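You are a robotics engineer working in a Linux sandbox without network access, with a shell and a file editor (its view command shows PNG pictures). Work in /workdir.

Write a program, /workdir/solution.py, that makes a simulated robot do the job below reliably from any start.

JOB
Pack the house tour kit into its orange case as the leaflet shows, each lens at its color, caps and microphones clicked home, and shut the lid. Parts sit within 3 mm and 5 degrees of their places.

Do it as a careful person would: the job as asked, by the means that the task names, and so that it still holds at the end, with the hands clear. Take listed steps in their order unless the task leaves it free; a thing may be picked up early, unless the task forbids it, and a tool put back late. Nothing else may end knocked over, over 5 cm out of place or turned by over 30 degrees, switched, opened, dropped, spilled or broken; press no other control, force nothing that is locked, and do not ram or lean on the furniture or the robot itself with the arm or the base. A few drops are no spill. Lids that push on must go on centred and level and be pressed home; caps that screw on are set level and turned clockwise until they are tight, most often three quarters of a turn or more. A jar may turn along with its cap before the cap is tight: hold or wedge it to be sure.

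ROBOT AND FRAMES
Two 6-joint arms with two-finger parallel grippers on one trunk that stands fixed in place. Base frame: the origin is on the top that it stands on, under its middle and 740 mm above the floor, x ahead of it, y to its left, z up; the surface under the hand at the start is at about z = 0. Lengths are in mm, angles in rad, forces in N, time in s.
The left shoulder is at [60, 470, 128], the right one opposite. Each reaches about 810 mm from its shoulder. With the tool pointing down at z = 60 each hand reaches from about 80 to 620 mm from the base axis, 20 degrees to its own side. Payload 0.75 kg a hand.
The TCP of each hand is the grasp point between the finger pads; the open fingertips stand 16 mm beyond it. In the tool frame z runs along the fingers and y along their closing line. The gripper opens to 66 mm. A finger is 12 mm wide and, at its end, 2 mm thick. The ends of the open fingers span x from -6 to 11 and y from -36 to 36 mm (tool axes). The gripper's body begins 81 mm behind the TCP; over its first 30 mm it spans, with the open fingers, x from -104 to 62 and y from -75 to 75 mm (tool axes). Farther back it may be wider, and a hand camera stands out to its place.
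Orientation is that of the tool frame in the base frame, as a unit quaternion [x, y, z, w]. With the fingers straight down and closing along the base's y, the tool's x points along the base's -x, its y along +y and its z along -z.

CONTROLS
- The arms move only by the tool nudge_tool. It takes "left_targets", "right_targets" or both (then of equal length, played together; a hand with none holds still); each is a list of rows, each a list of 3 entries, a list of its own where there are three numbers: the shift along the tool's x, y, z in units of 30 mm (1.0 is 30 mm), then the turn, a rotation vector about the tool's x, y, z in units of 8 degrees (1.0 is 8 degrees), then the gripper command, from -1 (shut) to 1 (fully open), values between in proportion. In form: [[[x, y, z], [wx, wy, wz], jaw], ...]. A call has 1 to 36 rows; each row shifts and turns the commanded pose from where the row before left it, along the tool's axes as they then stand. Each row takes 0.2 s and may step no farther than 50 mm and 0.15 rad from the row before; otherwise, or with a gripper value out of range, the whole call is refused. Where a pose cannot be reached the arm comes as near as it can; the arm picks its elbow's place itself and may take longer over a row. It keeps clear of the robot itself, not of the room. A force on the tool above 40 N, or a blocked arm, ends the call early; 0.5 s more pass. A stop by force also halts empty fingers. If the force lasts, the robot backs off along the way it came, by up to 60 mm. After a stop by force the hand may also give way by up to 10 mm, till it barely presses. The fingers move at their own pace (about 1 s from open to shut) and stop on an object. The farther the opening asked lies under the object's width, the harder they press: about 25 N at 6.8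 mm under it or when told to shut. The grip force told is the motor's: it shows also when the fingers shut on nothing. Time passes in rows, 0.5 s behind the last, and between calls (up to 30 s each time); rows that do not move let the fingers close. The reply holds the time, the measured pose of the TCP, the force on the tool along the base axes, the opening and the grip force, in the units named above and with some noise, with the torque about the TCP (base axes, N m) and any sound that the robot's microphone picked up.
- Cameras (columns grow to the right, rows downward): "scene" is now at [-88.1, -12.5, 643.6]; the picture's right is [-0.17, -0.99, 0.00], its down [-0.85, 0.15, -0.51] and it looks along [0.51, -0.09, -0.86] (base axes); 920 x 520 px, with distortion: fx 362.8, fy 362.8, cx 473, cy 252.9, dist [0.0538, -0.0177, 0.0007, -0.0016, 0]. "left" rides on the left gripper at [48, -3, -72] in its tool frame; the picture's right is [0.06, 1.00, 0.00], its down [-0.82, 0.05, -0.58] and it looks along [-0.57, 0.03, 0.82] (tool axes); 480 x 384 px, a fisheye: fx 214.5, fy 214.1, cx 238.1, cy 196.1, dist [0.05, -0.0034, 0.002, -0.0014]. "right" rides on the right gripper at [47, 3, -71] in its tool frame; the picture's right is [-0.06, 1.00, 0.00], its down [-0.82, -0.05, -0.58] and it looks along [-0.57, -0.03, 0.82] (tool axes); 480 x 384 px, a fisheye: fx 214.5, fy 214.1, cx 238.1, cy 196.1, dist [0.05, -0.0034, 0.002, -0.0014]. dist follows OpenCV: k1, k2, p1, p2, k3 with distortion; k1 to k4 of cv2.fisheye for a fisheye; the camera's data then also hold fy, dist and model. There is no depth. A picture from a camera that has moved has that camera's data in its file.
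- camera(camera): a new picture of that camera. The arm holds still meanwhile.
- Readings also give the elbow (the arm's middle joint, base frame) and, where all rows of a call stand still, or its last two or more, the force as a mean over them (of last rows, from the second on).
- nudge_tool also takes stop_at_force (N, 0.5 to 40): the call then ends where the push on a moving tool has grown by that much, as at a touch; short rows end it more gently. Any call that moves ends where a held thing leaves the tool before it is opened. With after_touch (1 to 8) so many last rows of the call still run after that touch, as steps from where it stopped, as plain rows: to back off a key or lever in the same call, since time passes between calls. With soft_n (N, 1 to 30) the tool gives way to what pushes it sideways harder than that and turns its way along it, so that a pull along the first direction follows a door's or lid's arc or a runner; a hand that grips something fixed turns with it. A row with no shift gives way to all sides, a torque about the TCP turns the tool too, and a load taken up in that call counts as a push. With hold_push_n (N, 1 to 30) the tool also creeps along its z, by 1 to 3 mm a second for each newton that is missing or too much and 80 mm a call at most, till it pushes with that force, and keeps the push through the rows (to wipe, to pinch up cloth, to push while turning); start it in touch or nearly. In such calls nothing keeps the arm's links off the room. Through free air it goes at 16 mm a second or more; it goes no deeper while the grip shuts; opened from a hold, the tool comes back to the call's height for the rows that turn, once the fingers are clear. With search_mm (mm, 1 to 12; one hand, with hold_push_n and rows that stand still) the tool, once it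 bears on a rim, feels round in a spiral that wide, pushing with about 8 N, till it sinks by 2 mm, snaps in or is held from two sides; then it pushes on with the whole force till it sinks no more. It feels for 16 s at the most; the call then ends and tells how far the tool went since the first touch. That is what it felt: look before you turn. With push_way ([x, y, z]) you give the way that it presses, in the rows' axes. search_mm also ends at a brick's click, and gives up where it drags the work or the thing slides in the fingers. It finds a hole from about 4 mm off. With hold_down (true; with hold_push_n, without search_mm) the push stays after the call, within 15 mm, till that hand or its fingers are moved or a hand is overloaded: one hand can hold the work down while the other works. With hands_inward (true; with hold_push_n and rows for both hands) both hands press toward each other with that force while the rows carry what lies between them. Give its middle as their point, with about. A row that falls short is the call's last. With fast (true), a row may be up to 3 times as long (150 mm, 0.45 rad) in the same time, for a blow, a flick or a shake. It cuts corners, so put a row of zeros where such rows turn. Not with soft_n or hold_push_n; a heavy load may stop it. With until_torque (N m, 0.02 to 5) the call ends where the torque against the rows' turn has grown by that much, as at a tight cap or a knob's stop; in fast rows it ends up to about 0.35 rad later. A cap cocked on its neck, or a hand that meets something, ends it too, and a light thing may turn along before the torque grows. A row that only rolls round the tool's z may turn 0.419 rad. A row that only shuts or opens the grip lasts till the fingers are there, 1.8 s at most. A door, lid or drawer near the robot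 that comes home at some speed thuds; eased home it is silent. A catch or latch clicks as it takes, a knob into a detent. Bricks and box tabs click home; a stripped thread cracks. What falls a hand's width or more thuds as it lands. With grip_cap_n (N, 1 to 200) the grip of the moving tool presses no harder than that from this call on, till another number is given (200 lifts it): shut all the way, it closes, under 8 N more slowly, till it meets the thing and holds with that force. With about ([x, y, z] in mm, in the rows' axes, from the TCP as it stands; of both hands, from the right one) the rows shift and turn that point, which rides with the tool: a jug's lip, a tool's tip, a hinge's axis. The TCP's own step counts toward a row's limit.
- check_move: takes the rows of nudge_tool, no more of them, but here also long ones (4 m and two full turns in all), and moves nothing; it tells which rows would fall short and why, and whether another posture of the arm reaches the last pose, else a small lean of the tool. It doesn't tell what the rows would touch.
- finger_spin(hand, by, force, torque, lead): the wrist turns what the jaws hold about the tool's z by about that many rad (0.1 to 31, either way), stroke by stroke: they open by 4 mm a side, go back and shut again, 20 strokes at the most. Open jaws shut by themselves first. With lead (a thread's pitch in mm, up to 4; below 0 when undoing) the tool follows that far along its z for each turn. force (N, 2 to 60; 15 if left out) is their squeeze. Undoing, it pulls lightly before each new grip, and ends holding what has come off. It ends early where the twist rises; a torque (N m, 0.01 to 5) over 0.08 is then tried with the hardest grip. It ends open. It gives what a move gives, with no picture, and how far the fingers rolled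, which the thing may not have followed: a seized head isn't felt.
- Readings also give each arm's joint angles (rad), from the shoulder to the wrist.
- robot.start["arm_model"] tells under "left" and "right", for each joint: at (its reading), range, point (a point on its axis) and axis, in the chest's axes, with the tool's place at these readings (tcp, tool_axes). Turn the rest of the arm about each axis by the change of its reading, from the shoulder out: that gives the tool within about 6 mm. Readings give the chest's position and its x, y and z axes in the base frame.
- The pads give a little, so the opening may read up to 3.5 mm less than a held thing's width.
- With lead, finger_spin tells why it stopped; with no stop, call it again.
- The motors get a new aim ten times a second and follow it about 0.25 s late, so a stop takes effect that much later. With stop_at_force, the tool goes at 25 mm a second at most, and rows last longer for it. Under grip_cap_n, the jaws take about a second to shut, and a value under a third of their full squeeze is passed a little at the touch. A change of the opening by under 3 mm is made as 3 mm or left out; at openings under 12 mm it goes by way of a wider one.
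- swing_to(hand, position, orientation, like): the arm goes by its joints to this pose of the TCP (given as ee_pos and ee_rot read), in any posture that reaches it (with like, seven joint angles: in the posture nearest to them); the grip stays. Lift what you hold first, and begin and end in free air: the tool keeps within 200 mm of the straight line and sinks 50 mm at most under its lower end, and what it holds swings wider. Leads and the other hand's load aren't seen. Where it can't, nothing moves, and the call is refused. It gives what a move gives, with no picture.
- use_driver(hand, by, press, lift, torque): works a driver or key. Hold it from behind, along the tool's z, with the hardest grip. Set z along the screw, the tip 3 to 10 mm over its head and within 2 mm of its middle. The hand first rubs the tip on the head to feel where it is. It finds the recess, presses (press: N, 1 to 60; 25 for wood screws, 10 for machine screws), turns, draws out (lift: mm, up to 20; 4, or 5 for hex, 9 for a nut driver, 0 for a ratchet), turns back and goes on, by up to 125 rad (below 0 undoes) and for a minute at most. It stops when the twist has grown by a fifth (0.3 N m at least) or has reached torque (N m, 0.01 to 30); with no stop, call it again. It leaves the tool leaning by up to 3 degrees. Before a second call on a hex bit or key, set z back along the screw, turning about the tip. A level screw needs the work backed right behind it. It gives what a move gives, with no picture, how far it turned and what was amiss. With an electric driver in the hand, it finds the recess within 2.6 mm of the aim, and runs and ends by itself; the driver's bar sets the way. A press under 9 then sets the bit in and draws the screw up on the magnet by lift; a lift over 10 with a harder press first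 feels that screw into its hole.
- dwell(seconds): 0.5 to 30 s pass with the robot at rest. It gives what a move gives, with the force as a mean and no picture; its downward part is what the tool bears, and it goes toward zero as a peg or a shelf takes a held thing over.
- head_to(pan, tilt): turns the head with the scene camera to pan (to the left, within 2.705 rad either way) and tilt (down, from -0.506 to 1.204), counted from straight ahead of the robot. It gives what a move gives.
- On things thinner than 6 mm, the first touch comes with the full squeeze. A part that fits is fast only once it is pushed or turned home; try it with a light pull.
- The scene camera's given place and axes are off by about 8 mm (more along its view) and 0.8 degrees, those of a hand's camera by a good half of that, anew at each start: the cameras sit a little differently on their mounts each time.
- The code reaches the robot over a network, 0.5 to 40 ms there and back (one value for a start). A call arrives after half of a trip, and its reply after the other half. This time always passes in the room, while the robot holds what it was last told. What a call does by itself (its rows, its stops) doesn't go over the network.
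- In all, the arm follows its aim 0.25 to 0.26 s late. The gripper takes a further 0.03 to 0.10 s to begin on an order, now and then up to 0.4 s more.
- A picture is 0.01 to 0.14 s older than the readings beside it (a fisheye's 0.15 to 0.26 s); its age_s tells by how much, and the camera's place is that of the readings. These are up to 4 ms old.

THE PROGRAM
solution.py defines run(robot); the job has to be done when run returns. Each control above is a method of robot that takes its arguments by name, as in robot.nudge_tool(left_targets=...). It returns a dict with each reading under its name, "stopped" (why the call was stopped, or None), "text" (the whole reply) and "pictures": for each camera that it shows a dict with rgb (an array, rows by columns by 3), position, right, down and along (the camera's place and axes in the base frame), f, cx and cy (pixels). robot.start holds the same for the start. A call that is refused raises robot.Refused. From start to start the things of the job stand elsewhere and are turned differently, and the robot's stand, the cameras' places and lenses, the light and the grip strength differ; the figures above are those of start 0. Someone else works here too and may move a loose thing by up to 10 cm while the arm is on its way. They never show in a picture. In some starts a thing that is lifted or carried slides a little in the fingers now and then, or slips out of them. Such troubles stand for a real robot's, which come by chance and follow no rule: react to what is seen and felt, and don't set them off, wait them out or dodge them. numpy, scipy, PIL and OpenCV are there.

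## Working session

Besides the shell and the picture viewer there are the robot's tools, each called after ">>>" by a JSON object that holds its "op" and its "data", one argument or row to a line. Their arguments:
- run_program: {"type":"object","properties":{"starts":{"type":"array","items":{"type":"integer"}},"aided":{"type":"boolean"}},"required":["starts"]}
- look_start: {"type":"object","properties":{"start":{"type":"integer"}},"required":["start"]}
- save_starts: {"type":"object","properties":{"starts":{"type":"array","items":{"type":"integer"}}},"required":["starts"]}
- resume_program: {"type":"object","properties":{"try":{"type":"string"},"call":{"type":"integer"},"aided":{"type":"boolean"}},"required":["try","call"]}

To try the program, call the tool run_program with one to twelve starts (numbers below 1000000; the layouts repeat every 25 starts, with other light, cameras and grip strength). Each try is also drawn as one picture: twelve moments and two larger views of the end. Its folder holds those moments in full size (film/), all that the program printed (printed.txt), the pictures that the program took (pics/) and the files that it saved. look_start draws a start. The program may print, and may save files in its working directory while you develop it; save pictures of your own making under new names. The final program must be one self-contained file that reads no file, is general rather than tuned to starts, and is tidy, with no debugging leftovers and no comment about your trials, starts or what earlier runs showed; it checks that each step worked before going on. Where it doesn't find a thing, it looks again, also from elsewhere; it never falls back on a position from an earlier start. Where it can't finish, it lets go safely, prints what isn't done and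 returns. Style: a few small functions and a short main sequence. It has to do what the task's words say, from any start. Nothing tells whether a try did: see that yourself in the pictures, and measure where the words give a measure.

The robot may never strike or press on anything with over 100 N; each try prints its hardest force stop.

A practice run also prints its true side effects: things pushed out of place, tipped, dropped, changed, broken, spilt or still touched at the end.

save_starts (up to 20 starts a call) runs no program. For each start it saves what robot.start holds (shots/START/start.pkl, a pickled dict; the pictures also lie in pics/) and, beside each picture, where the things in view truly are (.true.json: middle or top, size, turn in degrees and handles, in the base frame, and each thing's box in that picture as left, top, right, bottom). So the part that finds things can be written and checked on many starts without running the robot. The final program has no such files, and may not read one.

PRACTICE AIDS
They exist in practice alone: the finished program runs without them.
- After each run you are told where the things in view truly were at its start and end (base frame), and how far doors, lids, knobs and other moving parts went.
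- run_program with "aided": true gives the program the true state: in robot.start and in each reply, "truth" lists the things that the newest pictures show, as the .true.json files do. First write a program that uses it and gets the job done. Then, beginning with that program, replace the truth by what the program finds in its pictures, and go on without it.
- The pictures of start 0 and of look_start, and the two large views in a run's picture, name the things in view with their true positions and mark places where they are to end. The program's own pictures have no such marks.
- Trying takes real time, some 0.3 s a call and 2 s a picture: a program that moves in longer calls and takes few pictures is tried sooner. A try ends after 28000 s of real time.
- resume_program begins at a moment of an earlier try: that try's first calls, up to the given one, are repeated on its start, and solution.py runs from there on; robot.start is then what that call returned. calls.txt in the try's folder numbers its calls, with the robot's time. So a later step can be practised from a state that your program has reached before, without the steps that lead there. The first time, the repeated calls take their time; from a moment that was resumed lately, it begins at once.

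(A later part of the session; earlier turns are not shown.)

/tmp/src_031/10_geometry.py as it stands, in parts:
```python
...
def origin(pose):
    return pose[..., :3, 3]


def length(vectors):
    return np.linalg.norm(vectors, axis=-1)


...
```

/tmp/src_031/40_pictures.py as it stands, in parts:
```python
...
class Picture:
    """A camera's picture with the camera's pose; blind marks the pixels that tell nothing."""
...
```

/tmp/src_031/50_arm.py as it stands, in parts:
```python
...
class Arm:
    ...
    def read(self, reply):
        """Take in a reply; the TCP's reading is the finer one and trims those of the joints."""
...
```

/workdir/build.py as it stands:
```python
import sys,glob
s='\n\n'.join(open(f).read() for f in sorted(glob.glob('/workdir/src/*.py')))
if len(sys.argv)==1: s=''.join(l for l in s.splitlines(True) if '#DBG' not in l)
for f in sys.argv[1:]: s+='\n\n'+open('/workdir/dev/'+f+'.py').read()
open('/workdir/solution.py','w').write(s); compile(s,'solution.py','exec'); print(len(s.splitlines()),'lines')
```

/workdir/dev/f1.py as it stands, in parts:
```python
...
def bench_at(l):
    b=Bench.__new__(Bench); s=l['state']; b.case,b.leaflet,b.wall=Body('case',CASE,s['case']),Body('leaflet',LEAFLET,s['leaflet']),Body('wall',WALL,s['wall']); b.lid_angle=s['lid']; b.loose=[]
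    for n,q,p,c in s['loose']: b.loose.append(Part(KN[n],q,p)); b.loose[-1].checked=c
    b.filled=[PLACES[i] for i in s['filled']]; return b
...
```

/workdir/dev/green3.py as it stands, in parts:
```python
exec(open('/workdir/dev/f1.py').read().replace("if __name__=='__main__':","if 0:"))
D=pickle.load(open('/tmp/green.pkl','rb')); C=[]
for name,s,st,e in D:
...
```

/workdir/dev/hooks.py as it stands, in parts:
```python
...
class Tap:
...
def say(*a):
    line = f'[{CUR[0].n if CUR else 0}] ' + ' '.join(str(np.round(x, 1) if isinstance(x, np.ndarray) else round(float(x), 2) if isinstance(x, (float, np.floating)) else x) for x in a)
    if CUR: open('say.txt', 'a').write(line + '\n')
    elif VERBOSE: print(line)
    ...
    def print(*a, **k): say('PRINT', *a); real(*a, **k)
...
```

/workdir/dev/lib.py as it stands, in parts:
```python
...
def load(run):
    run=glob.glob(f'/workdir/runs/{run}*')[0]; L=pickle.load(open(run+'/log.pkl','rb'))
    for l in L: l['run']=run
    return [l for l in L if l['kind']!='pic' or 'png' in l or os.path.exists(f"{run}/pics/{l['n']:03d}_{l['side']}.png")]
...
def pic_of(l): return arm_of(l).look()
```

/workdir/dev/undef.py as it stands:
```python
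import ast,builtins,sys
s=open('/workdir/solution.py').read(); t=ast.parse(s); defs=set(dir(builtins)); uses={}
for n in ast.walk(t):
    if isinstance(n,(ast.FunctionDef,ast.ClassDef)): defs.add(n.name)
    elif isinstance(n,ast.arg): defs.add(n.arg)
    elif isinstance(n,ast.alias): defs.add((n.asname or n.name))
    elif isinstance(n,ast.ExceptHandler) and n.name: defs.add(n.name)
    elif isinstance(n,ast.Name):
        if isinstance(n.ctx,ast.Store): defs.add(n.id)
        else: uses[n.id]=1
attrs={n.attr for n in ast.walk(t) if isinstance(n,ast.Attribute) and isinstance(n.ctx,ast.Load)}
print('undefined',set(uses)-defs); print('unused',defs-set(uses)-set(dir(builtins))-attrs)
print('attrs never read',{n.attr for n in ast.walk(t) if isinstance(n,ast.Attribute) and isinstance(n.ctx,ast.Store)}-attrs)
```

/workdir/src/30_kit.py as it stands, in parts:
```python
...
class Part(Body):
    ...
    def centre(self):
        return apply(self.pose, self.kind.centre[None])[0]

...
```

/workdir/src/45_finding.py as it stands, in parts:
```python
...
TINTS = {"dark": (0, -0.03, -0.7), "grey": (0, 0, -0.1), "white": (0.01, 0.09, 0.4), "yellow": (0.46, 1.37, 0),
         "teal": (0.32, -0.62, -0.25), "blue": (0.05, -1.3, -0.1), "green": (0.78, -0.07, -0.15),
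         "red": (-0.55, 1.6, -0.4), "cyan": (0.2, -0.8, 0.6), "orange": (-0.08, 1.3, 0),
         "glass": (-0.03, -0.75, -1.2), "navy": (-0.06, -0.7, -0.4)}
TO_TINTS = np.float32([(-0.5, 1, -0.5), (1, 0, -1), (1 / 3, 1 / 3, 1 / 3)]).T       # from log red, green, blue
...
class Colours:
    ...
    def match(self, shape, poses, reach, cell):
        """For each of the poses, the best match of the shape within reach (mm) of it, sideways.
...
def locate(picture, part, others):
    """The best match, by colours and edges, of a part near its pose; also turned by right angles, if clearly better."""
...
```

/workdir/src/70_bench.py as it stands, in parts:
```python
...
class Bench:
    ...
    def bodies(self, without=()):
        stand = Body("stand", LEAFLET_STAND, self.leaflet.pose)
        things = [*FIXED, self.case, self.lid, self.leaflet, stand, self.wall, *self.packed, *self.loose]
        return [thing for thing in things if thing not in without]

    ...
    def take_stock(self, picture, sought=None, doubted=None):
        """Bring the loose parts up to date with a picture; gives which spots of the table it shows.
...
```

```bash
cd /workdir; cat src/83_sliding* src/85_lid* src/90_main*
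```

```text
# ---------------------------------------------------------------- making room by sliding the case

CASE_BALLS = np.pad(np.vstack([solid.edges[::7, :3] for solid in OPEN_CASE.solids[:2]]), ((0, 0), (0, 1)))
# Where the case is pinched, and how wide it is there: by the light, or else by the foam in front of its pocket.
BY_LIGHT, BY_FOAM = (shift(22, 8, 42), 22.0), (shift(5, -17, FOAM - 12), 28.0)


def hardships(bench, task):
    """What the best grips cost: to shut the lid, or to pick a part up and to put it into a place."""
    if task is LID:
        return np.minimum([lid_sweep(bench, np.linspace(LID_OPEN, 3 * DEG, 6))[0] / 2], HOPELESS)
    part, place = task
    costs = np.vstack([picking_costs(bench, part)[0], placing_costs(bench, part, place)[0]])
    costs = np.minimum((costs + part.kind.awkwardness).min(2), HOPELESS)
    either_hand, one_hand = costs.min(1), costs[:, costs.sum(0).argmin()]
    return either_hand if one_hand.sum() > either_hand.sum() + 1 and shared_spots(bench).any() else one_hand


def tasks_ahead(bench, task):
    """The tasks that are left after this one: each a loose part and its place, or the lid."""
    if task is LID:
        return []
    parts = [part for part in bench.loose if part is not task[0]]
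    places = [place for place in bench.empty if place is not task[1]]
    return [*(pair for kind in KINDS for pair in zip((part for part in parts if part.kind is kind),
                                                     (place for place in places if place.kind is kind))), LID]


def free_ways(bench):
    """Rows of poses along which the case can slide without touching anything, the shortest first."""
    steps = np.arange(-150, 151, 25)
    ends = grid(steps, steps, np.arange(-45, 46, 15) * DEG)
    others = Obstacles([*FIXED, bench.leaflet, bench.wall, *bench.loose], -np.inf)
    for end in sorted(ends, key=lambda end: length(end * (1, 1, 120))):
        x, y, yaw = np.linspace(0, end, 10).T
        way = bench.case.pose @ shift(x, y) @ turn(Z, yaw)
        gaps = others.gaps(way, CASE_BALLS).min(1)
        if gaps.min() >= min(gaps[0] - 1, 10):
            yield length(end * (1, 1, 120)), way


def case_handle(bench, way):
    """The arm, its pose in the case's frame and the width it pinches to slide the case along a way; or None."""
    spot, width = BY_LIGHT if any(place.kind is LIGHT for place in bench.filled) else BY_FOAM
    lean, spin = grid(range(-45, 46, 15), (0, 180)).T * DEG
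    hands = spot @ turn(Y, lean) @ turn(Z, spin) @ DOWN @ inverse(AT_PINCH)
    heights = (FOAM + 8 - spot[Z, 3], HOVER)
    costs = np.max([[tool_costs(bench.imagined(pose, bench.lid_angle), arm, pose @ hands, width + 10, heights)
                     for arm in bench.arms] for pose in way[::3]], 0)
    if costs.min() < 2 * TIGHT:
        which, best = np.unravel_index(costs.argmin(), costs.shape)
        return bench.arms[which], hands[best], width


def slide_case(bench, way, arm, hand, width):
    """Pinch the case, and slide it along a way."""
    motion = inverse(way[0]) @ np.vstack([way[1:], way[-1:], way[-1:]])
    arm.grip(width + 10)
    bench.travel(arm, arm.joints_for(shift(z=HOVER) @ bench.case.pose @ hand), 20)
    see_case(bench, arm)
    goal = bench.case.pose @ hand
    arm.home_in(shift(z=18) @ goal, PINCH, 1.0)
    arm.sink(goal[Z, 3], 7, 4.0)
    sag = arm.sag.copy()
    try:
        if arm.tool[Z, 3] > goal[Z, 3] + 4 or not abs(arm.grip(0) - width) < 6:
            raise Setback("the grip missed the case")
        for pose in bench.case.pose @ motion:
            arm.follow([arm_joints(arm.sign, pose @ hand)], 8.0, rest=0)
            say('  slide', origin(arm.tool) - origin(pose @ hand), arm.opening, np.array(bench.robot.last[arm.side + '_wrist_force']))  #DBG
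    finally:
        arm.sag = sag
        arm.follow([arm.joints])
        bench.case.pose = level(arm.tool @ inverse(hand))
        let_go(arm, width + 10)
    see_case(bench, arm)
    say('slid', untwist(inverse(way[-1]) @ bench.case.pose) * (1, 1, 1, 57, 57, 57))  #DBG


def roomier_spot(bench, task):
    """The arguments of slide_case that ease a task and hinder no other; None without need or way."""
    needs = hardships(bench, task)
    if needs.max() < TIGHT:
        return None
    allowances = [(task, 0), *((other, hardships(bench, other).clip(EASY)) for other in tasks_ahead(bench, task))]
    best, plan = needs.sum() - 3, None
    for distance, way in free_ways(bench):
        cost, moved = distance / 120, bench.imagined(way[-1], bench.lid_angle)
        for each, allowance in allowances:
            if cost < best:
                cost += (hardships(moved, each) - allowance).clip(0).sum()
        if cost < best and (handle := case_handle(bench, way)):
            best, plan = cost, (way, *handle)
    return plan


def make_room(bench, task):
    """Slide the case if a task is hard where it stands, and easier elsewhere; it may lag behind the fingers."""
    for _ in range(3):
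        if not (plan := roomier_spot(bench, task)):
            break
        say('SLIDE', untwist(inverse(plan[0][0]) @ plan[0][-1]) * (1, 1, 1, 57, 57, 57), plan[1].side, plan[3])  #DBG
        slide_case(bench, *plan)
# ---------------------------------------------------------------- the lid

TAB = shift(0, -194, 20)                # in the lid's frame; the fingers pinch it from both ends
TAB_PIVOT = shift(3.5, 0, 11)           # the point of the tool frame that stays on the tab
LID_AJAR = 12 * DEG                     # from here on it is pressed
LID_FRONT = (0, -70, FOAM + 28)         # where the shut lid is pressed, in the case's frame


def lid_sweep(bench, angles):
    """The cost, the arm and its tool's poses that best carry the tab through the lid's angles, leaning evenly."""
    leans = np.arange(-75, 76, 7.5) * DEG
    first, last, spin = grid(leans, leans, np.array([90, -90]) * DEG).T
    hands = bench.case.pose @ turn(X, np.linspace(first, last, len(angles))) @ turn(Z, spin) @ DOWN
    hands[..., :3, 3] = origin(lid_pose(bench.case.pose, angles) @ TAB)[:, None]
    tools, costs = hands @ inverse(TAB_PIVOT), np.zeros((2, len(spin)))
    for (angle, poses), (arm, cost) in itertools.product(zip(angles, tools), list(zip(bench.arms, costs))):
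        heights, free = (0, 30) if angle in angles[[0, -1]] else (0,), np.isfinite(cost)
        then = bench.imagined(bench.case.pose, angle)
        cost[free] = np.maximum(cost[free], tool_costs(then, arm, poses[free], OPEN, heights))
    costs += 2 * abs(last - first + angles[-1] - angles[0])
    which, best = np.unravel_index(costs.argmin(), costs.shape)
    return costs.min(), bench.arms[which], tools[:, best]


def see_tab(picture, lid):
    """How far the lid's tab lies from where it would be with the lid at a pose."""
    best = Match(0.35, lid)
    for reach in (0, 10, 20):
        steps = np.arange(-reach, reach + 0.1, 1.25)
        guess = search_edges(picture, LID, lid, lid @ TAB, grid(steps, [0], steps, [0], [0], [0]))
        pose, share = fit_edges(picture, LID, lid, lid @ TAB, (4 + reach, 4, 4 + reach, 0.01, 0.01, 0.01), (), guess,
                                (8, 6, 4, 3, 2))
        best = best_of([best, Match(share, pose)])
        if best.quality > 0.45:
            break
    say('lid', best.quality, origin(best.pose @ TAB) - origin(lid @ TAB))  #DBG
    return origin(best.pose @ TAB) - origin(lid @ TAB)


def pinch_tab(bench, arm, tool):
    """Pinch the lid's tab with the tool at about this pose; gives how far off the tab was."""
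    arm.grip(OPEN)
    bench.travel(arm, arm.joints_for(shift(z=30) @ tool))
    off = see_tab(arm.look(), bench.lid.pose)
    for aside in (0, 2.5, -2.5):
        arm.home_in(shift(*off + (0, 0, 12)) @ tool @ shift(y=aside), origin(TAB_PIVOT), 1.2)
        arm.sink(tool[Z, 3] + off[Z], 4, 4.0)
        if arm.tool[Z, 3] < tool[Z, 3] + off[Z] + 4 and 55 < arm.grip(0) < 62:
            return off
        let_go(arm, OPEN, 20)
    raise Setback("the grip missed the lid's tab")


def leave_tab(bench, arm):
    """Open the fingers and draw them off the tab's free end: a finger that rubs on the tab would lift the lid."""
    start, way = arm.tool, -bench.case.pose[:3, Y]
    exits = shift(*np.outer(way, (30, 30, 30, 20, 20)) + np.outer((0, 0, 1), (2, 10, 20, 2, 10))) @ start
    exits = exits[np.isfinite(tool_costs(bench, arm, exits, OPEN, (0, 30)))]
    arm.grip(OPEN)
    for _ in range(3):
        if len(exits) and (origin(arm.tool) - origin(start)) @ way < 19:
            arm.slide(exits[0])
    say('left tab', len(exits), origin(inverse(bench.case.pose) @ arm.tool @ TAB_PIVOT))  #DBG
    arm.rise(30)


def lower_lid(bench):
    """Ease the lid down by its tab, as far as a hand can follow it."""
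    for lowest in (3, 10, 17, 25, 35, 50, 70):
        angles = np.linspace(bench.lid_angle, min(lowest * DEG, bench.lid_angle), 22)
        cost, arm, tools = lid_sweep(bench, angles)
        if np.isfinite(cost):
            break
    else:
        raise Setback("no hand can swing the lid")
    say('lowest', lowest, cost, arm.side)  #DBG
    tools = shift(*np.outer(pinch_tab(bench, arm, tools[0]), angles / angles[0])) @ tools
    clicks = arm.clicks
    try:
        for stretch, reached in zip(np.array_split(tools[1:], 3), angles[7::7]):
            arm.follow(arm_joints(arm.sign, stretch), 10.0, rest=1)
            say('lid', origin(arm.tool) - origin(stretch[-1]), arm.opening)  #DBG
            if arm.opening < 50:
                raise Setback("the lid's tab has slipped out")
            bench.lid_angle = reached * (reached > LID_AJAR)
        if lowest == 3 and arm.clicks == clicks:
            arm.sink(tools[-1, Z, 3] - 22, 14)
        say('lid end', origin(inverse(bench.case.pose) @ arm.tool @ TAB_PIVOT), arm.opening)  #DBG
    finally:
        leave_tab(bench, arm)


def shut_lid(bench, clicks):
    """Lower the lid if it stands open and press it down; one more than so many clicks must have been heard."""
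    if bench.lid_angle > 90 * DEG:
        make_room(bench, LID)
    if bench.lid_angle > LID_AJAR:
        lower_lid(bench)
    if bench.lid_angle > LID_AJAR:
        raise Setback("the lid was let go before it was down")
    bench.lid_angle = 0.0
    if abs(press(bench, shift(*LID_FRONT), 25, 14)) > 5 or bench.clicks == clicks:
        raise Setback("the lid does not click shut")
# ---------------------------------------------------------------- the job

def recover(bench):
    """After a setback: park the arms, look over the table, and put down what the hands hold."""
    for arm in bench.arms:
        if arm.held and arm.grip(0) < arm.held_width - 4:
            bench.note_fall(arm.held.kind, origin(arm.tool))
            arm.held = None
        if effort(arm.joints, PARKED) > 90:
            arm.shunned.append(arm.joints)
            with contextlib.suppress(Setback):
                arm.rise(30)
            bench.park(arm)
            arm.swing(arm.aim)
    if bench.scene_camera is not None:
        survey(bench)
    for arm in bench.arms:
        if arm.held:
            set_aside(bench, arm)


def persist(bench, step, *arguments, tries=3):
    """Do a step, again after each setback; give up early where the same one keeps coming."""
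    reasons = []
    while len(reasons) < tries and (not reasons or reasons.count(reasons[-1]) < 6):
        try:
            if reasons and bench.wall.pose is not UNSEEN:
                recover(bench)
            return step(bench, *arguments)
        except (Setback, bench.robot.Refused) as setback:
            reasons.append(str(setback))
            print(f"Setback: {setback}.")
    raise Failure(reasons[-1])


def pack(bench, place):
    """Bring a part to its place, changing the grip or the hand on the table where that is needed."""
    if place.kind in bench.strays:
        clear_case(bench, place)
    for _ in range(7):
        part = find(bench, place.kind)
        if part.kind in bench.fallen and part.kind.stripe:
            see_which_way_up(bench, part)
        bench.letdowns.append(copy.copy(part))
        make_room(bench, (part, place))
        move = next_move(bench, part, place)
        say('MOVE', place.kind.name, move.arm.side, move.width, 'packs' if move.packs else 'via' if move.hover == HOVER else 'FETCH', round(lean_of(move.part.pose @ move.grip) / DEG), bench.robot.t)  #DBG
        take(bench, move)
        bench.letdowns, bench.eyes = [], []
        if move.packs:
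            break
        put_down(bench, move.arm, move.target)
        part.checked = move.hover == HOVER
    else:
        raise Failure(f"no grip takes the {place.kind.name} to its place")
    home = insert(bench, move.arm, place, move.target)
    share = 1.0 if home and place.clicks else sits_in(bench, move.arm, place)
    if share > (0.3 if home else 0.4):
        bench.filled.append(place)
        if (home and share > 0.62) or persist(bench, press_home, place):
            return
        bench.filled.remove(place)
    bench.note_fall(place.kind, origin(bench.case.pose @ seat_of(place)))
    raise Setback(f"the {place.kind.name} does not sit in its place")


def withdraw(bench):
    """Put down what the hands hold, and park the arms."""
    if any(arm.held for arm in bench.arms):
        recover(bench)
    for arm in bench.arms:
        bench.park(arm)


def run(robot):
    bench = Bench(robot)
    try:
        persist(bench, get_ready)
        for place in PLACES:
            persist(bench, pack, place, tries=10)
        persist(bench, shut_lid, bench.clicks, tries=6)
        persist(bench, withdraw)
    except Failure as failure:
        left = [place.kind.name for place in bench.empty]
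        print(f"Not done: {failure}. The lid is not shut; still to be packed: {', '.join(left) or 'nothing'}.")
        with contextlib.suppress(Failure):
            persist(bench, withdraw, tries=2)
```

```bash
cd /workdir; cp -r src /tmp/src_032; cat dev/scenetest.py; echo ------; cat dev/all.py; echo -----; cat dev/green.py | head -30; ls shots | wc -l; nproc; ls runs | tail -30
```

```text
exec(open('/workdir/dev/all.py').read())
ims=[]
for r in sys.argv[1:]:
    L=load(r); n=int(L[0]['run'].split('start')[-1]); s=[l for l in L if l['kind']=='scene'][0]; p=Picture(dict(s['shot'],rgb=cv2.imdecode(s['png'],1))); b=bench_of(n%25); true=b.case.pose; b.loose=[]
    if s['truth']: lf=b.leaflet.pose; from_truth(b,s['truth'])
    else: b=bench_of(n%25)
    tr=b.loose; b.loose=[]
    t0=time.time(); q,seen=find_case(p); print(n,round(q,2),(origin(seen)-origin(true)).round(),end=' '); b.case.pose=seen
    sh=0; lf=find_leaflet(p,[*FIXED,b.case,b.lid]); print(round(sh,2),(origin(lf)-origin(b.leaflet.pose)).round(),round(yaw(lf)-yaw(b.leaflet.pose)),end=' '); b.leaflet.pose=lf; b.case.pose=true
    seen,sh=fit_edges(p,FOAM_TOP,true,p.pose,(8,8,10,.014,.014,.014),[b.lid],seen,(3,2,2)); p.pose=true@inverse(seen)@p.pose
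    v=b.take_stock(p); print(round(sh,2),round(time.time()-t0),'s',end=' ')
    ok=[]; print([round(float(f.quality),2) for f in b.loose if "lens" in f.name],round(min(f.quality for f in b.loose),2),end=" ")
    for f in b.loose:
        t=min(tr,key=lambda t:length(t.centre-f.centre)); d=length(t.centre-f.centre)
        if t.name==f.name and d<8: ok.append(t)
        else: print('| BAD',f.name,t.name,round(f.quality,2),f.centre.round(),round(d),end=' ')
    print('| missed',[(t.name,t.centre.round()) for t in tr if t not in ok],len(ok))
    ims.append(overlay(p,[np.vstack([apply(f.pose,f.shape.edges[::2,:3]) for f in b.loose]),apply(lf,LEAFLET.edges[::3,:3])],1.5))
show(ims[:2],1)
------
exec(open('/workdir/dev/lib.py').read()); exec(open('/workdir/dev/hooks.py').read())
LAY=pickle.load(open('/workdir/dev/layouts.pkl','rb'))
LF=pickle.load(open('/workdir/dev/leaflets.pkl','rb')) if os.path.exists('/workdir/dev/leaflets.pkl') else {}
class R: pass
def bench_of(n):
    r=R(); r.start=pickle.load(open(f'/workdir/shots/{n}/start.pkl','rb')); b=Bench(r); from_truth(b,list(LAY[n%25].values()))
    if n%25 in LF: b.wall.pose=shift(12)@LF[n%25][1]
    if n%25 in LF and not any(t['name']=='leaflet' for t in LAY[n%25].values()): b.leaflet.pose=LF[n%25][0]
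    return b
COL=dict(table=(0,90,0),dark=(110,110,110),white=(255,255,255),yellow=(255,255,0),teal=(0,180,180),blue=(50,80,255),green=(80,255,80),red=(255,0,0),cyan=(255,0,255),orange=(255,128,0))
def cmap(c): 
    L=np.array([c.like[k] for k in COL]); return np.array(list(COL.values()))[L.argmax(0)]*L.max(0)[...,None]*(.4+.6*c.open[...,None])
def start_picture(n):
    b=bench_of(n); p=Picture(b.robot.start['pictures']['scene'])
    for a in b.arms:
        u,f,t=arm_frames(a.sign,a.joints)
        for T,B in ((u,np.vstack([UPPER_ARM,[(0,0,60,50),(0,0,120,50),(60,0,300,55)]])),(f,FOREARM),(t,HAND),(t@shift(y=33),FINGER),(t@shift(y=-33),FINGER*(1,-1,1,1))):
            for c,r in zip(apply(T,B[:,:3]),B[:,3]):
                if dot(c-p.eye,p.pose[:3,2])>60: cv2.circle(p.blind,tuple(p.project(c).astype(int).tolist()),int((r+10)*p.focus[0]/dot(c-p.eye,p.pose[:3,2])*1.15),1,-1)
    return b,p
yaw=lambda T:np.arctan2(T[1,0],T[0,0])/DEG
wrap=lambda a,m=360:(a+m/2)%m-m/2
Arm.look=_look; Arm.send=_send
-----
exec(open('/workdir/dev/f1.py').read().replace("if __name__=='__main__':","if 0:"))
import gc,re
ims=[]
for run in sys.argv[1:]:
  A=load(run); n=int(re.findall(r'\[(\d+)\] PRINT Setback: no green',open(glob.glob(f'/workdir/runs/{run}*')[0]+'/say.txt').read())[0])
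  S=[l for l in A if l['kind']=='scene']; P=[l for l in A if l['kind']=='pic']
  g=[(q[2]) for l in P if l['n']>n for q in l['state']['loose'] if q[0]=='green lens' and q[3]][0]
  for s in [S[0],[s for s in S if s['n']<n][-1],[s for s in S if s['n']>n][0]]:
    l=[l for l in P if l['n']>max(s['n'],40)][0]; b=bench_at(l); b.loose=[q for q in b.loose if q.kind is not GREEN_LENS]
    pic=Picture(dict(s['shot'],rgb=cv2.imdecode(s['png'],1)),l['state']['scene']); c=Colours(pic,b.bodies(),5).within_table()
    bl=np.array(c.blobs()).reshape(-1,3); q0,pose=c.match(GREEN_LENS.shape,g[None],12,2.5)[0]; q1,pose=c.refine(GREEN_LENS.shape,pose,9,1.5,0); sh=fit_on_table(pic,Part(GREEN_LENS,1,pose),pose,b.bodies())[1]
    print(run,s['n'],origin(g).round(),'blobs',len(bl),length(bl-origin(g)).min(initial=999).round(),round(float(q0),2),round(float(q1),2),round(sh,2),[(q.name,round(q.quality,2),q.centre.round().tolist()) for q in find_parts(pic,b.bodies(),[GREEN_LENS],[GREEN_LENS])])
    ims.append(overlay(pic,[],s=4,crop=(origin(g),40)))
  del A,S,P; gc.collect()
show(ims,3)
65
2
030_start266
030_start268
030_start270
030_start271
030_start272
030_start274
031_start252
031_start271
031_start272
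031_start275
031_start278
031_start279
031_start280
031_start283
031_start284
031_start285
031_start289
031_start290
032_start300
032_start301
032_start303
032_start304
032_start305
032_start307
032_start308
032_start310
032_start312
032_start317
032_start319
032_start323
```

```bash
cd /workdir; sed -i 's/"glass": (-0.03, -0.75, -1.2), "navy": (-0.06, -0.7, -0.4)}/"glass": (-0.05, -0.2, -0.8), "navy": (-0.08, -0.5, -0.2)}/' src/45_finding.py; grep -n '"glass"' src/45_finding.py; cat dev/lib.py | head -30
cat > dev/scene2.py <<'EOF'
exec(open('/workdir/dev/f1.py').read().replace("if __name__=='__main__':","if 0:"))
D=pickle.load(open('/tmp/green.pkl','rb'))
k=int(sys.argv[1])
for name,s,st,e in D[k::2]:
    out=[]
    for glass,navy in (((-0.03,-0.75,-1.2),(-0.06,-0.7,-0.4)),((-0.05,-0.2,-0.8),(-0.08,-0.5,-0.2))):
        TINTS['glass'],TINTS['navy']=glass,navy
        b=bench_at(dict(state=st)); b.loose=[]; b.fallen=[]; b.letdowns=[]
        p=Picture(dict(s['shot'],rgb=cv2.imdecode(s['png'],1)),st['scene'])
        b.take_stock(p); out.append(b.loose)
    old,new=out
    same=lambda f,g:f.kind is g.kind and length(f.centre-g.centre)<6
    print(name,len(old),len(new),'lenses',[(f.name[0],round(float(f.quality),2)) for f in new if 'lens' in f.name],'lost',[(f.name,round(float(f.quality),2),f.centre.round().tolist()) for f in old if not any(same(f,g) for g in new)],'gained',[(f.name,round(float(f.quality),2),f.centre.round().tolist()) for f in new if not any(same(f,g) for g in old)],flush=True)
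EOF
(OMP_NUM_THREADS=1 timeout 550 python3 dev/scene2.py 0 > /tmp/s0.txt 2>&1 &) ; OMP_NUM_THREADS=1 timeout 550 python3 dev/scene2.py 1; sleep 5; cat /tmp/s0.txt
```

```text
7:         "glass": (-0.05, -0.2, -0.8), "navy": (-0.08, -0.5, -0.2)}
import pickle,glob,sys,time,json,os
exec(''.join(open(f).read()+'\n\n' for f in sorted(glob.glob('/workdir/src/*.py'))))
np.set_printoptions(precision=2,suppress=True,linewidth=200)
def overlay(pic,sets,s=2,crop=None,gamma=1,rot=True):
    im=cv2.resize((255*(np.clip(pic.rgb,0,255)/255)**gamma).astype(np.uint8),None,fx=s,fy=s,interpolation=cv2.INTER_CUBIC)
    for P,col in zip(sets,[(0,255,255),(255,0,255),(255,255,0),(255,0,0),(0,0,255)]*9):
        if len(P):
            for p in (pic.project(P)+.5)*s-.5:
                if abs(p).max()<1e4: cv2.circle(im,(int(p[0]*16),int(p[1]*16)),9,col,-1,cv2.LINE_AA,4)
    if crop is not None:
        c,r=crop; c=(pic.project(np.array(c,float))*s).astype(int); r=int(r*s); im=cv2.copyMakeBorder(im,2*r,2*r,2*r,2*r,0); c=np.clip(c,-r,np.array(im.shape[1::-1])-3*r); im=im[c[1]+r:c[1]+3*r,c[0]+r:c[0]+3*r]
    return im[::-1,::-1] if pic.fisheye and rot else im
def show(ims,cols=3,out='/workdir/v/a.png'):
    h=max(i.shape[0] for i in ims); w=max(i.shape[1] for i in ims); W=np.zeros((h*((len(ims)+cols-1)//cols),w*cols,3),np.uint8)
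    for k,i in enumerate(ims):
        if i.ndim==2: i=np.dstack([i]*3)
        W[k//cols*h:k//cols*h+i.shape[0],k%cols*w:k%cols*w+i.shape[1]]=np.clip(i,0,255)
    cv2.imwrite(out,W[...,::-1])
from PIL import Image
def load(run):
    run=glob.glob(f'/workdir/runs/{run}*')[0]; L=pickle.load(open(run+'/log.pkl','rb'))
    for l in L: l['run']=run
    return [l for l in L if l['kind']!='pic' or 'png' in l or os.path.exists(f"{run}/pics/{l['n']:03d}_{l['side']}.png")]
class _R:
    def camera(s,camera): return {'pictures':{camera:s.c}}
def arm_of(l):
    a=Arm.__new__(Arm); a.robot=_R(); a.side=l['side']; a.sign=1 if a.side=='right' else -1
    for k in ('readings','offsets','mount','opening'): setattr(a,k,l[k])
    a.robot.c=dict(l['shot'],rgb=cv2.imdecode(l['png'],1) if 'png' in l else np.array(Image.open(f"{l['run']}/pics/{l['n']:03d}_{l['side']}.png").convert('RGB'))); return a
def pic_of(l): return arm_of(l).look()
271 14 14 lenses [('b', 0.89), ('r', 0.87), ('g', 0.83)] lost [] gained []
275 14 14 lenses [('r', 0.92), ('b', 0.91), ('g', 0.89)] lost [] gained []
279 12 13 lenses [('r', 0.85), ('b', 0.85), ('g', 0.72)] lost [] gained [('green lens', 0.72, [206.0, 415.0, 15.0])]
283 13 13 lenses [('r', 0.86), ('b', 0.87), ('g', 0.85)] lost [] gained []
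285 13 13 lenses [('r', 0.92), ('b', 0.91), ('g', 0.82)] lost [] gained []
290 13 13 lenses [('r', 0.93), ('b', 0.9), ('g', 0.78)] lost [] gained []
301 13 13 lenses [('r', 0.89), ('g', 0.85), ('b', 0.81)] lost [] gained []
304 13 13 lenses [('r', 0.87), ('b', 0.88), ('g', 0.71)] lost [] gained []
307 14 14 lenses [('b', 0.92), ('r', 0.89), ('g', 0.85)] lost [] gained []
310 13 13 lenses [('b', 0.92), ('r', 0.9), ('g', 0.78)] lost [] gained []
317 13 13 lenses [('r', 0.88), ('b', 0.87), ('g', 0.76)] lost [] gained []
323 13 13 lenses [('r', 0.92), ('b', 0.91), ('g', 0.85)] lost [] gained []
252 14 14 lenses [('b', 0.91), ('r', 0.89), ('g', 0.89)] lost [] gained []
272 13 14 lenses [('r', 0.85), ('b', 0.82), ('g', 0.65)] lost [] gained [('green lens', 0.65, [361.0, 363.0, 15.0])]
278 13 13 lenses [('r', 0.89), ('b', 0.88), ('g', 0.8)] lost [] gained []
280 13 13 lenses [('r', 0.92), ('g', 0.87), ('b', 0.86)] lost [] gained []
284 13 13 lenses [('r', 0.88), ('b', 0.87), ('g', 0.79)] lost [] gained []
289 13 13 lenses [('b', 0.93), ('r', 0.86), ('g', 0.76)] lost [] gained []
300 14 14 lenses [('r', 0.93), ('b', 0.89), ('g', 0.87)] lost [] gained []
303 12 13 lenses [('r', 0.83), ('b', 0.83), ('g', 0.66)] lost [] gained [('green lens', 0.66, [387.0, 340.0, 15.0])]
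305 13 13 lenses [('r', 0.92), ('b', 0.88), ('g', 0.85)] lost [] gained []
308 13 13 lenses [('b', 0.91), ('r', 0.87), ('g', 0.89)] lost [] gained []
312 13 13 lenses [('r', 0.85), ('g', 0.83), ('b', 0.74)] lost [] gained []
319 11 11 lenses [('r', 0.92), ('b', 0.87)] lost [] gained []
```

```bash
cd /workdir; cat > dev/green4.py <<'EOF'
exec(open('/workdir/dev/f1.py').read().replace("if __name__=='__main__':","if 0:"))
import gc,re
for run in sys.argv[1:]:
    A=load(run); txt=open(glob.glob(f'/workdir/runs/{run}*')[0]+'/say.txt').read().splitlines()
    P={l['n']:l for l in A if l['kind']=='pic'}; cur=None; out=[]
    for line in txt:
        m=re.match(r'\[(\d+)\] MOVE (\w+ lens)?',line)
        if m: cur=m.group(2)
        m=re.match(r'\[(\d+)\] examine',line)
        if m and cur:
            n=max(k for k in P if k<=int(m.group(1))); l=P[n]; b=bench_at(l); p=pic_of(l)
            part=min([q for q in b.loose if q.name==cur],key=lambda q:length(q.centre-p.eye)); res=[]
            for glass,navy in (((-0.03,-0.75,-1.2),(-0.06,-0.7,-0.4)),((-0.05,-0.2,-0.8),(-0.08,-0.5,-0.2))):
                TINTS['glass'],TINTS['navy']=glass,navy
                res.append(locate(p,part,b.bodies([part])))
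            out.append((cur[0],round(float(res[0][0]),2),round(float(res[1][0]),2),round(float(length(origin(res[0][1])-origin(res[1][1]))),1)))
    print(run,out,flush=True); del A,P; gc.collect()
EOF
(OMP_NUM_THREADS=1 timeout 400 python3 dev/green4.py 032_start300 032_start301 032_start303 032_start304 032_start305 032_start307 > /tmp/s0.txt 2>&1 &) ; OMP_NUM_THREADS=1 timeout 400 python3 dev/green4.py 032_start308 032_start310 032_start312 032_start317 032_start319 032_start323; sleep 5; cat /tmp/s0.txt
```

```text
032_start308 [('b', 0.84, 0.9, 0.0), ('g', 0.92, 0.86, 0.0), ('r', 0.86, 0.91, 0.0)]
032_start310 [('b', 0.88, 0.92, 0.0), ('g', 0.87, 0.8, 0.0), ('r', 0.87, 0.87, 0.0), ('r', 0.93, 0.93, 0.0)]
032_start312 [('b', 0.74, 0.78, 0.0), ('g', 0.89, 0.83, 0.0), ('r', 0.86, 0.87, 0.0)]
032_start317 [('b', 0.92, 0.9, 0.0), ('g', 0.91, 0.88, 0.0), ('r', 0.89, 0.92, 0.0)]
032_start319 [('b', 0.79, 0.86, 0.0), ('g', 0.87, 0.87, 0.0), ('r', 0.85, 0.9, 0.0), ('r', 0.9, 0.93, 0.0)]
032_start323 [('b', 0.9, 0.89, 0.0), ('g', 0.87, 0.86, 0.0), ('r', 0.91, 0.9, 0.0)]
032_start300 [('b', 0.89, 0.87, 0.0), ('g', 0.88, 0.82, 0.0), ('r', 0.91, 0.91, 0.0)]
032_start301 [('b', 0.91, 0.9, 0.0), ('b', 0.88, 0.87, 0.0), ('g', 0.86, 0.79, 0.0), ('r', 0.88, 0.89, 0.0)]
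032_start303 [('b', 0.85, 0.9, 0.0), ('g', 0.75, 0.86, 0.0), ('r', 0.89, 0.91, 0.0)]
032_start304 [('b', 0.88, 0.85, 0.0), ('g', 0.92, 0.86, 0.0), ('r', 0.89, 0.91, 0.0)]
032_start305 [('b', 0.9, 0.89, 0.0), ('b', 0.89, 0.89, 0.0), ('g', 0.88, 0.83, 0.0), ('r', 0.86, 0.87, 0.0)]
032_start307 [('b', 0.91, 0.88, 0.0), ('g', 0.88, 0.85, 0.0), ('r', 0.88, 0.87, 0.0)]
```

```bash
cd /workdir; python3 build.py; python3 dev/undef.py; awk 'length>120' solution.py; wc -l solution.py; sed -n 1,385p solution.py
```

```text
2308 lines
undefined set()
unused {'run', '_'}
attrs never read set()
2308 solution.py
"""Pack the house tour kit into its case as the leaflet shows, and shut the lid.

Lengths are in mm, angles in rad; a pose is a 4 x 4 matrix, in the base frame unless its name or
its comment says otherwise. The main sequence is at the end of the file.
"""
import collections
import contextlib
import copy
import itertools

import cv2
import numpy as np
from scipy.spatial.transform import Rotation

X, Y, Z = 0, 1, 2
DEG = np.pi / 180


class Setback(Exception):
    """A step did not work out; it may be tried again."""


class Failure(Exception):
    """The job cannot be finished."""


# ---------------------------------------------------------------- poses and fitting

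def turn(axis, angle):
    """The pose (or stack of poses) that turns by angle about a coordinate axis."""
    pose = np.broadcast_to(np.eye(4), np.shape(angle) + (4, 4)).copy()
    i, j = (axis + 1) % 3, (axis + 2) % 3
    pose[..., i, i] = pose[..., j, j] = np.cos(angle)
    pose[..., j, i] = np.sin(angle)
    pose[..., i, j] = -pose[..., j, i]
    return pose


def shift(x=0.0, y=0.0, z=0.0):
    """The pose (or stack of poses) that shifts by x, y, z."""
    pose = np.broadcast_to(np.eye(4), np.broadcast(x, y, z).shape + (4, 4)).copy()
    pose[..., X, 3], pose[..., Y, 3], pose[..., Z, 3] = x, y, z
    return pose


def twist(six):
    """The pose (or stack of poses) of a shift and a rotation vector."""
    six = np.asarray(six, float)
    pose = shift(six[..., 0], six[..., 1], six[..., 2])
    pose[..., :3, :3] = Rotation.from_rotvec(six[..., 3:]).as_matrix()
    return pose


def untwist(pose):
    return np.concatenate([pose[..., :3, 3], Rotation.from_matrix(pose[..., :3, :3]).as_rotvec()], -1)


def inverse(pose):
    return np.linalg.inv(pose)


def rotate(pose, vectors):
    return vectors @ np.swapaxes(pose[..., :3, :3], -1, -2)


def apply(pose, points):
    return rotate(pose, points) + pose[..., None, :3, 3]


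def level(pose):
    """The nearest pose that stands upright on the table."""
    return shift(*pose[:2, 3]) @ turn(Z, np.arctan2(pose[Y, X], pose[X, X]))


def origin(pose):
    return pose[..., :3, 3]


def length(vectors):
    return np.linalg.norm(vectors, axis=-1)


def unit(vectors):
    return vectors / (length(vectors)[..., None] + 1e-9)


def dot(a, b):
    return (a * b).sum(-1)


def grid(*axes):
    """All combinations of the values of the axes, one in each row."""
    return np.stack(np.meshgrid(*axes, indexing="ij"), -1).reshape(-1, len(axes)).astype(float)


def solve(misfit, spread, guess=None, outlier=2.0, rounds=4):
    """Robust least squares for values that are expected within spread of zero."""
    spread = np.asarray(spread, float)
    scaled = np.zeros(len(spread)) if guess is None else guess / np.maximum(spread, 1e-9)
    steps = np.eye(len(spread))
    for _ in range(rounds):
        now = misfit(scaled * spread)
        slope = np.stack([(misfit((scaled + 1e-3 * step) * spread) - now) / 1e-3 for step in steps], 1)
        weighted = slope.T / (1 + (now / outlier) ** 2)
        scaled = scaled - np.linalg.solve(weighted @ slope + steps, weighted @ now + scaled)
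    return scaled * spread


# ---------------------------------------------------------------- shapes

def rectangle(width, depth, x=0.0, y=0.0):
    return np.array([(-1, -1), (1, -1), (1, 1), (-1, 1)]) * (width / 2, depth / 2) + (x, y)


def circle(diameter, x=0.0, y=0.0):
    angles = np.arange(0, 360, 9 if diameter > 15 else 30) * DEG
    return np.c_[np.cos(angles), np.sin(angles)] * diameter / 2 + (x, y)


def bars(width, ys):
    return [grid(np.linspace(-width / 2, width / 2, 11), [y]) for y in ys]


def at_height(outline, z):
    return np.c_[outline, np.full(len(outline), z)]


def edge_samples(start, end, one_side, other_side, fillet=0.0, spacing=2.5):
    """Points along an edge; each with the edge's direction, its faces' normals and its fillet."""
    count = max(1, int(length(end - start) / spacing))
    points = start + np.outer((np.arange(count) + 0.7) / (count + 0.4), end - start)
    rest = np.r_[unit(end - start), one_side, other_side, fillet]
    return np.c_[points, np.tile(rest, (count, 1))]


class Prism:
    """A convex outline, drawn out from z = low to z = high of a frame, with rounded edges."""

    def __init__(self, outline, low, high, colour, fillet=0.0, frame=np.eye(4)):
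        self.colour, self.measures, self.frame = colour, (outline, low, high, colour, fillet), frame
        along = unit(np.roll(outline, -1, 0) - outline)
        out = np.c_[along[:, Y], -along[:, X]]
        before = np.roll(out, 1, 0)
        core = outline - fillet * (out + before) / (1 + dot(out, before))[:, None]
        self.corners = apply(frame, np.vstack([at_height(outline, low), at_height(outline, high)]))
        self.normals = rotate(frame, np.vstack([at_height(out, 0), (0, 0, -1), (0, 0, 1)]))
        self.reach = (self.corners @ self.normals.T).max(0)
        foot, top = (apply(frame, at_height(core, z)) for z in (low + fillet, high - fillet))
        sides, down, up = self.normals[:-2], self.normals[-2], self.normals[-1]
        edges = []
        for i in range(len(outline)):
            edges.append(edge_samples(top[i - 1], top[i], sides[i - 1], up, fillet))
            if high > low:
                edges.append(edge_samples(foot[i - 1], foot[i], sides[i - 1], down, fillet))
                edges.append(edge_samples(foot[i], top[i], sides[i - 1], sides[i], fillet))
        self.edges = np.vstack(edges)
        self.flat, self.round = high == low, len(outline) > 8
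        if self.flat:
            self.edges[:, 6:9] = up
        near, far = np.r_[outline.min(0), low], np.r_[outline.max(0), high]
        self.middle, self.half = frame @ shift(*(near + far) / 2), (far - near) / 2
        self.radius = self.half[X] if self.round else 0.0

    def placed(self, pose):
        return Prism(*self.measures, pose @ self.frame)

    def entry(self, points, eye, margin):
        """Where the sight from the eye (0) to each point (1) enters the prism, grown by margin; else inf."""
        rate = self.normals @ (points - eye).T + 1e-9
        crossing = (self.reach + margin - self.normals @ eye)[:, None] / rate
        enter = np.where(rate < 0, crossing, 0).max(0)
        return np.where(enter < np.where(rate > 0, crossing, np.inf).min(0), enter, np.inf)


def balls_in(low, high, radius):
    """Balls (x, y, z, radius) that fill a box."""
    axes = [np.linspace(a + radius, b - radius, 1 + int(np.ceil((b - a - 2 * radius) / (1.4 * radius))))
            for a, b in zip(low, high)]
    return grid(*axes, [radius])


def mark(outline, z, colour, frame=np.eye(4)):
    """A flat patch on a face that looks along the frame's z."""
    return Prism(outline, z, z, colour, frame=frame)


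class Stripe:
    """A stripe on a face that looks along the frame's z, by three lines: before it, on it and beyond it."""

    def __init__(self, lines, z, frame=np.eye(4)):
        self.lines, self.normal = apply(frame, np.array([at_height(line, z) for line in lines])), frame[:3, Z]


class Shape:
    """Prisms and the flat marks on them."""

    def __init__(self, *prisms):
        self.prisms = prisms
        self.solids = [prism for prism in prisms if not prism.flat]
        self.edges = np.vstack([prism.edges for prism in prisms])
        corners = np.vstack([prism.corners for prism in prisms])
        self.corners, self.low, self.high = corners, corners.min(0), corners.max(0)

    def hides(self, points, eye, margin):
        return np.any([np.zeros(len(points))] + [solid.entry(points, eye, margin) < 1 for solid in self.solids], 0)

    def first_met(self, points, eye):
        """Which prism the sight from the eye through each of the points meets first; -1 for none."""
        entries = np.array([prism.entry(points, eye, 0.02 * i * prism.flat) for i, prism in enumerate(self.prisms)])
        return np.where(np.isfinite(entries).any(0), entries.argmin(0), -1)

    def outline(self, eye):
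        """Points on the edges that show from the eye, and the edges' directions, shortened where they are soft."""
        core, along, one, other, fillet = np.split(self.edges, [3, 6, 9, 12], 1)
        sight = unit(eye - core)
        facing = np.c_[dot(one, sight), dot(other, sight)]
        contour = (facing.min(1) < 0) & (facing.max(1) > 0)
        crease = (facing.min(1) > 0.15) & (abs(dot(one, other) - 0.25) < 0.5)
        marked = (facing.min(1) > 0.25) & (dot(one, other) > 0.999)
        grazing = unit(np.cross(along, sight))
        grazing *= np.sign(dot(grazing, one + other))[:, None]
        points = core + fillet * np.where(contour[:, None], grazing, unit(one + other))
        shown = np.flatnonzero(contour | crease | marked)
        shown = shown[~self.hides(points[shown], eye, -0.6)]
        return points[shown], (along / (1 + 2 * fillet * crease[:, None]))[shown]


def corner_shift(shape, pose, other):
    """How far a shape's corners lie apart, at the most, between two poses."""
    return length(apply(pose, shape.corners) - apply(other, shape.corners)).max()


class Body:
    """A shape at a pose."""

    def __init__(self, name, shape, pose=None):
        self.name, self.shape, self.pose = name, shape, pose

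    def hides(self, points, eye, margin=1.5):
        local = apply(inverse(self.pose), np.vstack([points, eye]))
        return self.shape.hides(local[:-1], local[-1], margin)


# ---------------------------------------------------------------- the kit, as the leaflet shows it
# The case's frame: origin under its middle, x to the right, y toward the hinge.

PINCH = np.array([3.5, 0.0, 15.0])      # middle of the fingertips' line of contact, tool frame
AT_PINCH = shift(*PINCH)
FOAM = 36.0
HINGE = shift(0, 93, FOAM)
LID_OPEN = 105 * DEG
FACING_FRONT = turn(X, 90 * DEG)        # its z looks along -y
FACING_BACK = turn(Z, 180 * DEG) @ FACING_FRONT
LENS_HOLES = (-105, -50, 5)

POCKETS = [
    *(circle(35, x, -48) for x in LENS_HOLES),
    rectangle(73, 39, 85, -48), rectangle(67, 23, 22, 8), rectangle(35, 14, -105, 4), rectangle(35, 14, -55, 4),
    np.array([(-116.5, 37.5), (-33, 37.5), (-33, 41.2), (-3.3, 41.2),
              (-3.3, 62.8), (-33, 62.8), (-33, 66.5), (-116.5, 66.5)]),
    np.array([(65.5, 38.5), (98.3, 38.5), (98.3, 29.2), (122.2, 29.2),
              (122.2, 38.5), (124.5, 38.5), (124.5, 65.5), (65.5, 65.5)])]
LABELS = [*(rectangle(40, 9, x, -75) for x in LENS_HOLES), rectangle(40, 9, 85, -76),
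          rectangle(40, 9, 22, -12), rectangle(50, 9, -80, -12), rectangle(50, 9, 95, 74.5),
          rectangle(50, 9, -75, 75)]
FOAM_TOP = Shape(*(mark(outline, FOAM, None) for outline in
                   [rectangle(280, 180), rectangle(270, 170), *POCKETS, *LABELS]))
FOAM_BLOCK = Prism(rectangle(280, 180), 0, FOAM, None)
FOAM_BLOCK.edges = FOAM_BLOCK.edges[:0]             # it only hides what is sunk in it
CASE = Shape(Prism(rectangle(280, 180), 0, FOAM, "orange"), mark(rectangle(272, 172), FOAM, "grey"))
LID = Shape(Prism(rectangle(280, 180, 0, -93), 24, 28, "orange"),
            *(Prism(rectangle(4, 180, x, -93), 0, 24, "orange") for x in (-138, 138)),
            *(Prism(rectangle(272, 4, 0, y), 0, 24, "orange") for y in (-5, -181)),
            Prism(rectangle(60, 17, 0, -191.5), 18, 22, "dark"))
LEANING = turn(X, 63 * DEG)
LEAFLET = Shape(Prism(rectangle(420, 297, 0, 148.5), -5, 0, "white", frame=LEANING))
LEAFLET_FOOT = Shape(Prism(rectangle(420, 100, 0, 50), -1, 0, "white", frame=LEANING),
                     *(mark(rectangle(78, 48, x, 52), 0, "orange", LEANING) for x in (-153, -27, 122)))
LEAFLET_STAND = Shape(Prism(rectangle(424, 188, 0, 98), 0, 10, None), Prism(rectangle(424, 110, 0, 115), 0, 110, None))
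WALL = Shape(Prism(rectangle(2000, 100, 0, 50), 0, 900, None))


def lid_pose(case_pose, angle):
    return case_pose @ HINGE @ turn(X, -np.asarray(angle))


def case_with_lid(angle):
    return Shape(*CASE.prisms, *(plate.placed(lid_pose(np.eye(4), angle)) for plate in LID.prisms))


OPEN_CASE = case_with_lid(LID_OPEN)


class Kind:
    """A sort of part. Its frame has its origin under its first prism and, when packed, the case's axes.

    It looks the same after each of its spins, and can lie on the table in each of its rests, of which
    one is the usual one. Its stripe, if it has one, tells its top from its foot.
    A grip is a pose of the tool in its frame; the fingertips go bite deep beside it, and
    keep aside from its middle by so much along x.
    """

    def __init__(self, name, prisms, stripe=None, spins=1, bite=10.0, aside=0.0, usual=0):
        self.name, self.shape, block = name, Shape(*prisms), prisms[0]
        self.size, self.middle, self.round = 2 * block.half, origin(block.middle), block.round
        self.stripe, self.usual = stripe, usual
        self.centre = (self.shape.low + self.shape.high) / 2
        self.spins = turn(Z, np.arange(spins) * 360 / spins * DEG)
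        self.rests = [shift(z=-apply(face, self.shape.corners)[:, Z].min()) @ face for face in
                      [*turn(X, np.array([0, -90, 180, 90]) * DEG), *turn(Y, np.array([90, -90]) * DEG)]]
        self.rests = np.array(self.rests[:3 if self.round else 6]) @ shift(*-self.middle * (1, 1, 0))
        self.rests[:, :2, 3] -= apply(self.rests, self.middle[None])[:, 0, :2]
        grips = []
        for axis, hand in ((X, turn(Z, 90 * DEG)), (Y, np.eye(4)), (Z, turn(X, 90 * DEG))):
            if self.size[axis] < 60 and not (self.round and axis == Y):
                sideways = [other for other in (X, Y, Z) if other != axis and (other == Z or not self.round)]
                pinches = [np.zeros(3), *(sign * (block.half - bite) * np.eye(3)[other]
                                          for other in sideways for sign in (1, -1))]
                pinches = [pinch + (aside * (axis != X and not pinch[X]), 0, 0) for pinch in pinches]
                for pinch, flip, pitch in itertools.product(pinches, (0, 180), range(0, 360, 15)):
                    pose = shift(*self.middle + pinch) @ hand @ turn(Y, pitch * DEG) @ turn(Z, flip * DEG)
                    grips.append((pose @ shift(*-PINCH), self.size[axis], length(pinch[:2]),
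                                  ((block.half + pinch * np.sign(pose[:3, Z])) / (abs(pose[:3, Z]) + 1e-6)).min()))
        self.grips, self.widths, levers, bites = (np.array(each) for each in zip(*grips))
        self.awkwardness = self.widths / 40 + levers / 10 + np.maximum(9 - bites, 0) / 2

    def stands_round(self, pose):
        return self.round and abs(pose[Z, Z]) > 0.9

    def lies_as_usual(self, pose):
        return ((self.rests[self.usual] @ self.spins)[:, Z, :3] @ pose[Z, :3]).max() > 0.9


def lens(colour, height):
    prisms = [Prism(circle(34), 0, height, "dark", 1.2), Prism(circle(34.1), height - 20, height - 10, colour),
              mark(circle(28.8), height, colour), mark(circle(21.9), height, "glass"),
              mark(circle(9.5), height, "navy")]
    return Kind(colour + " lens", prisms, Stripe(map(circle, (17, 25.3, 31.5)), height), 24)


ALONG_X = turn(Z, 90 * DEG) @ FACING_FRONT
BLUE_LENS, GREEN_LENS, RED_LENS = lens("blue", 34), lens("green", 30), lens("red", 42)
CAP = Kind("cap", [Prism(circle(38.8), 0, 12, "dark", 1.2)], Stripe(map(circle, (21, 26, 31)), 12), 24, bite=8.0)
BATTERY = Kind("battery", [Prism(rectangle(34, 13), 0, 40, "yellow", 1.4)],
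               Stripe(bars(26, (27.5, 32.6, 37.5)), 6.5, FACING_FRONT), 2)
LIGHT = Kind("light", [Prism(rectangle(66, 22), 0, 42, "dark", 1.0),
                       mark(rectangle(60, 36.5, 0, 21), 11, "white", FACING_FRONT)],
             Stripe(bars(36, (21, 28.5, 37)), 11, FACING_BACK))
CAMERA = Kind("camera", [Prism(rectangle(58, 26), 0, 42, "teal", 1.0), mark(circle(8, -17, 0), 42, "red"),
                         Prism(circle(22, 15, 26), 13, 22, "dark", frame=FACING_FRONT),
                         mark(rectangle(51, 34, 0, 21), 13, "dark", FACING_BACK)],
              Stripe(bars(2, (-8, 0, 8)), 42, shift(-17)), aside=-8.0)
TRIPOD = Kind("tripod", [Prism(rectangle(81.6, 27.6), 0, 27.8, "dark", 1.5),
                         Prism(circle(11.5, 0, 14), 41, 49, "dark", frame=ALONG_X),
                         Prism(circle(20, 0, 14), 49, 65, "grey", 0.5, frame=ALONG_X)], bite=9.0)
CHARGER = Kind("charger", [Prism(rectangle(72, 38), 0, 26, "white", 0.3),
                           *(mark(rectangle(25, 15, x), 26, "dark") for x in (-18.5, 18.5))],
               Stripe(bars(50, (-13, 0, 13)), 26), 2, bite=7.0)
MIC = Kind("microphone", [Prism(rectangle(23.8, 13.8), 0, 27.8, "dark", 1.4),
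                          *(mark(circle(4, 0, 22.5), 7, "cyan", face) for face in (FACING_FRONT, FACING_BACK))],
           Stripe(bars(2, (18.5, 22.5, 26)), 7, FACING_FRONT), 2, bite=8.0, usual=1)

# A part's foot goes in at the height rim of the case's frame, and sinks by depth.
Place = collections.namedtuple("Place", "kind x y rim depth clicks")
PLACES = [
    Place(TRIPOD, -74.75, 52, FOAM, 16, False), Place(CAMERA, 95, 52, FOAM, 26, False),
    Place(LIGHT, 22, 8, FOAM, 26, False), *(Place(BATTERY, x, 4, FOAM, 25, False) for x in (-105, -55)),
    *(Place(kind, x, -48, FOAM, kind.size[Z] - 16, False)
      for kind, x in zip((BLUE_LENS, GREEN_LENS, RED_LENS), LENS_HOLES)),
    *(Place(CAP, x, -48, 52, 8, True) for x in LENS_HOLES),
    Place(CHARGER, 85, -48, FOAM, 16, False), *(Place(MIC, x, -48, 46, 14, True) for x in (66.5, 103.5))]
KINDS = list(dict.fromkeys(place.kind for place in PLACES))


def seat_of(place, lift=0.0):
    """The pose of a packed part in the case's frame, lifted from there."""
    return shift(place.x, place.y, place.rim - place.depth + lift)


class Part(Body):
    """A loose part, how well it matched a picture and from where that was taken."""

    def __init__(self, kind, quality, pose, eye=None):
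        super().__init__(kind.name, kind.shape, pose)
        self.kind, self.quality, self.eye = kind, quality, eye
```

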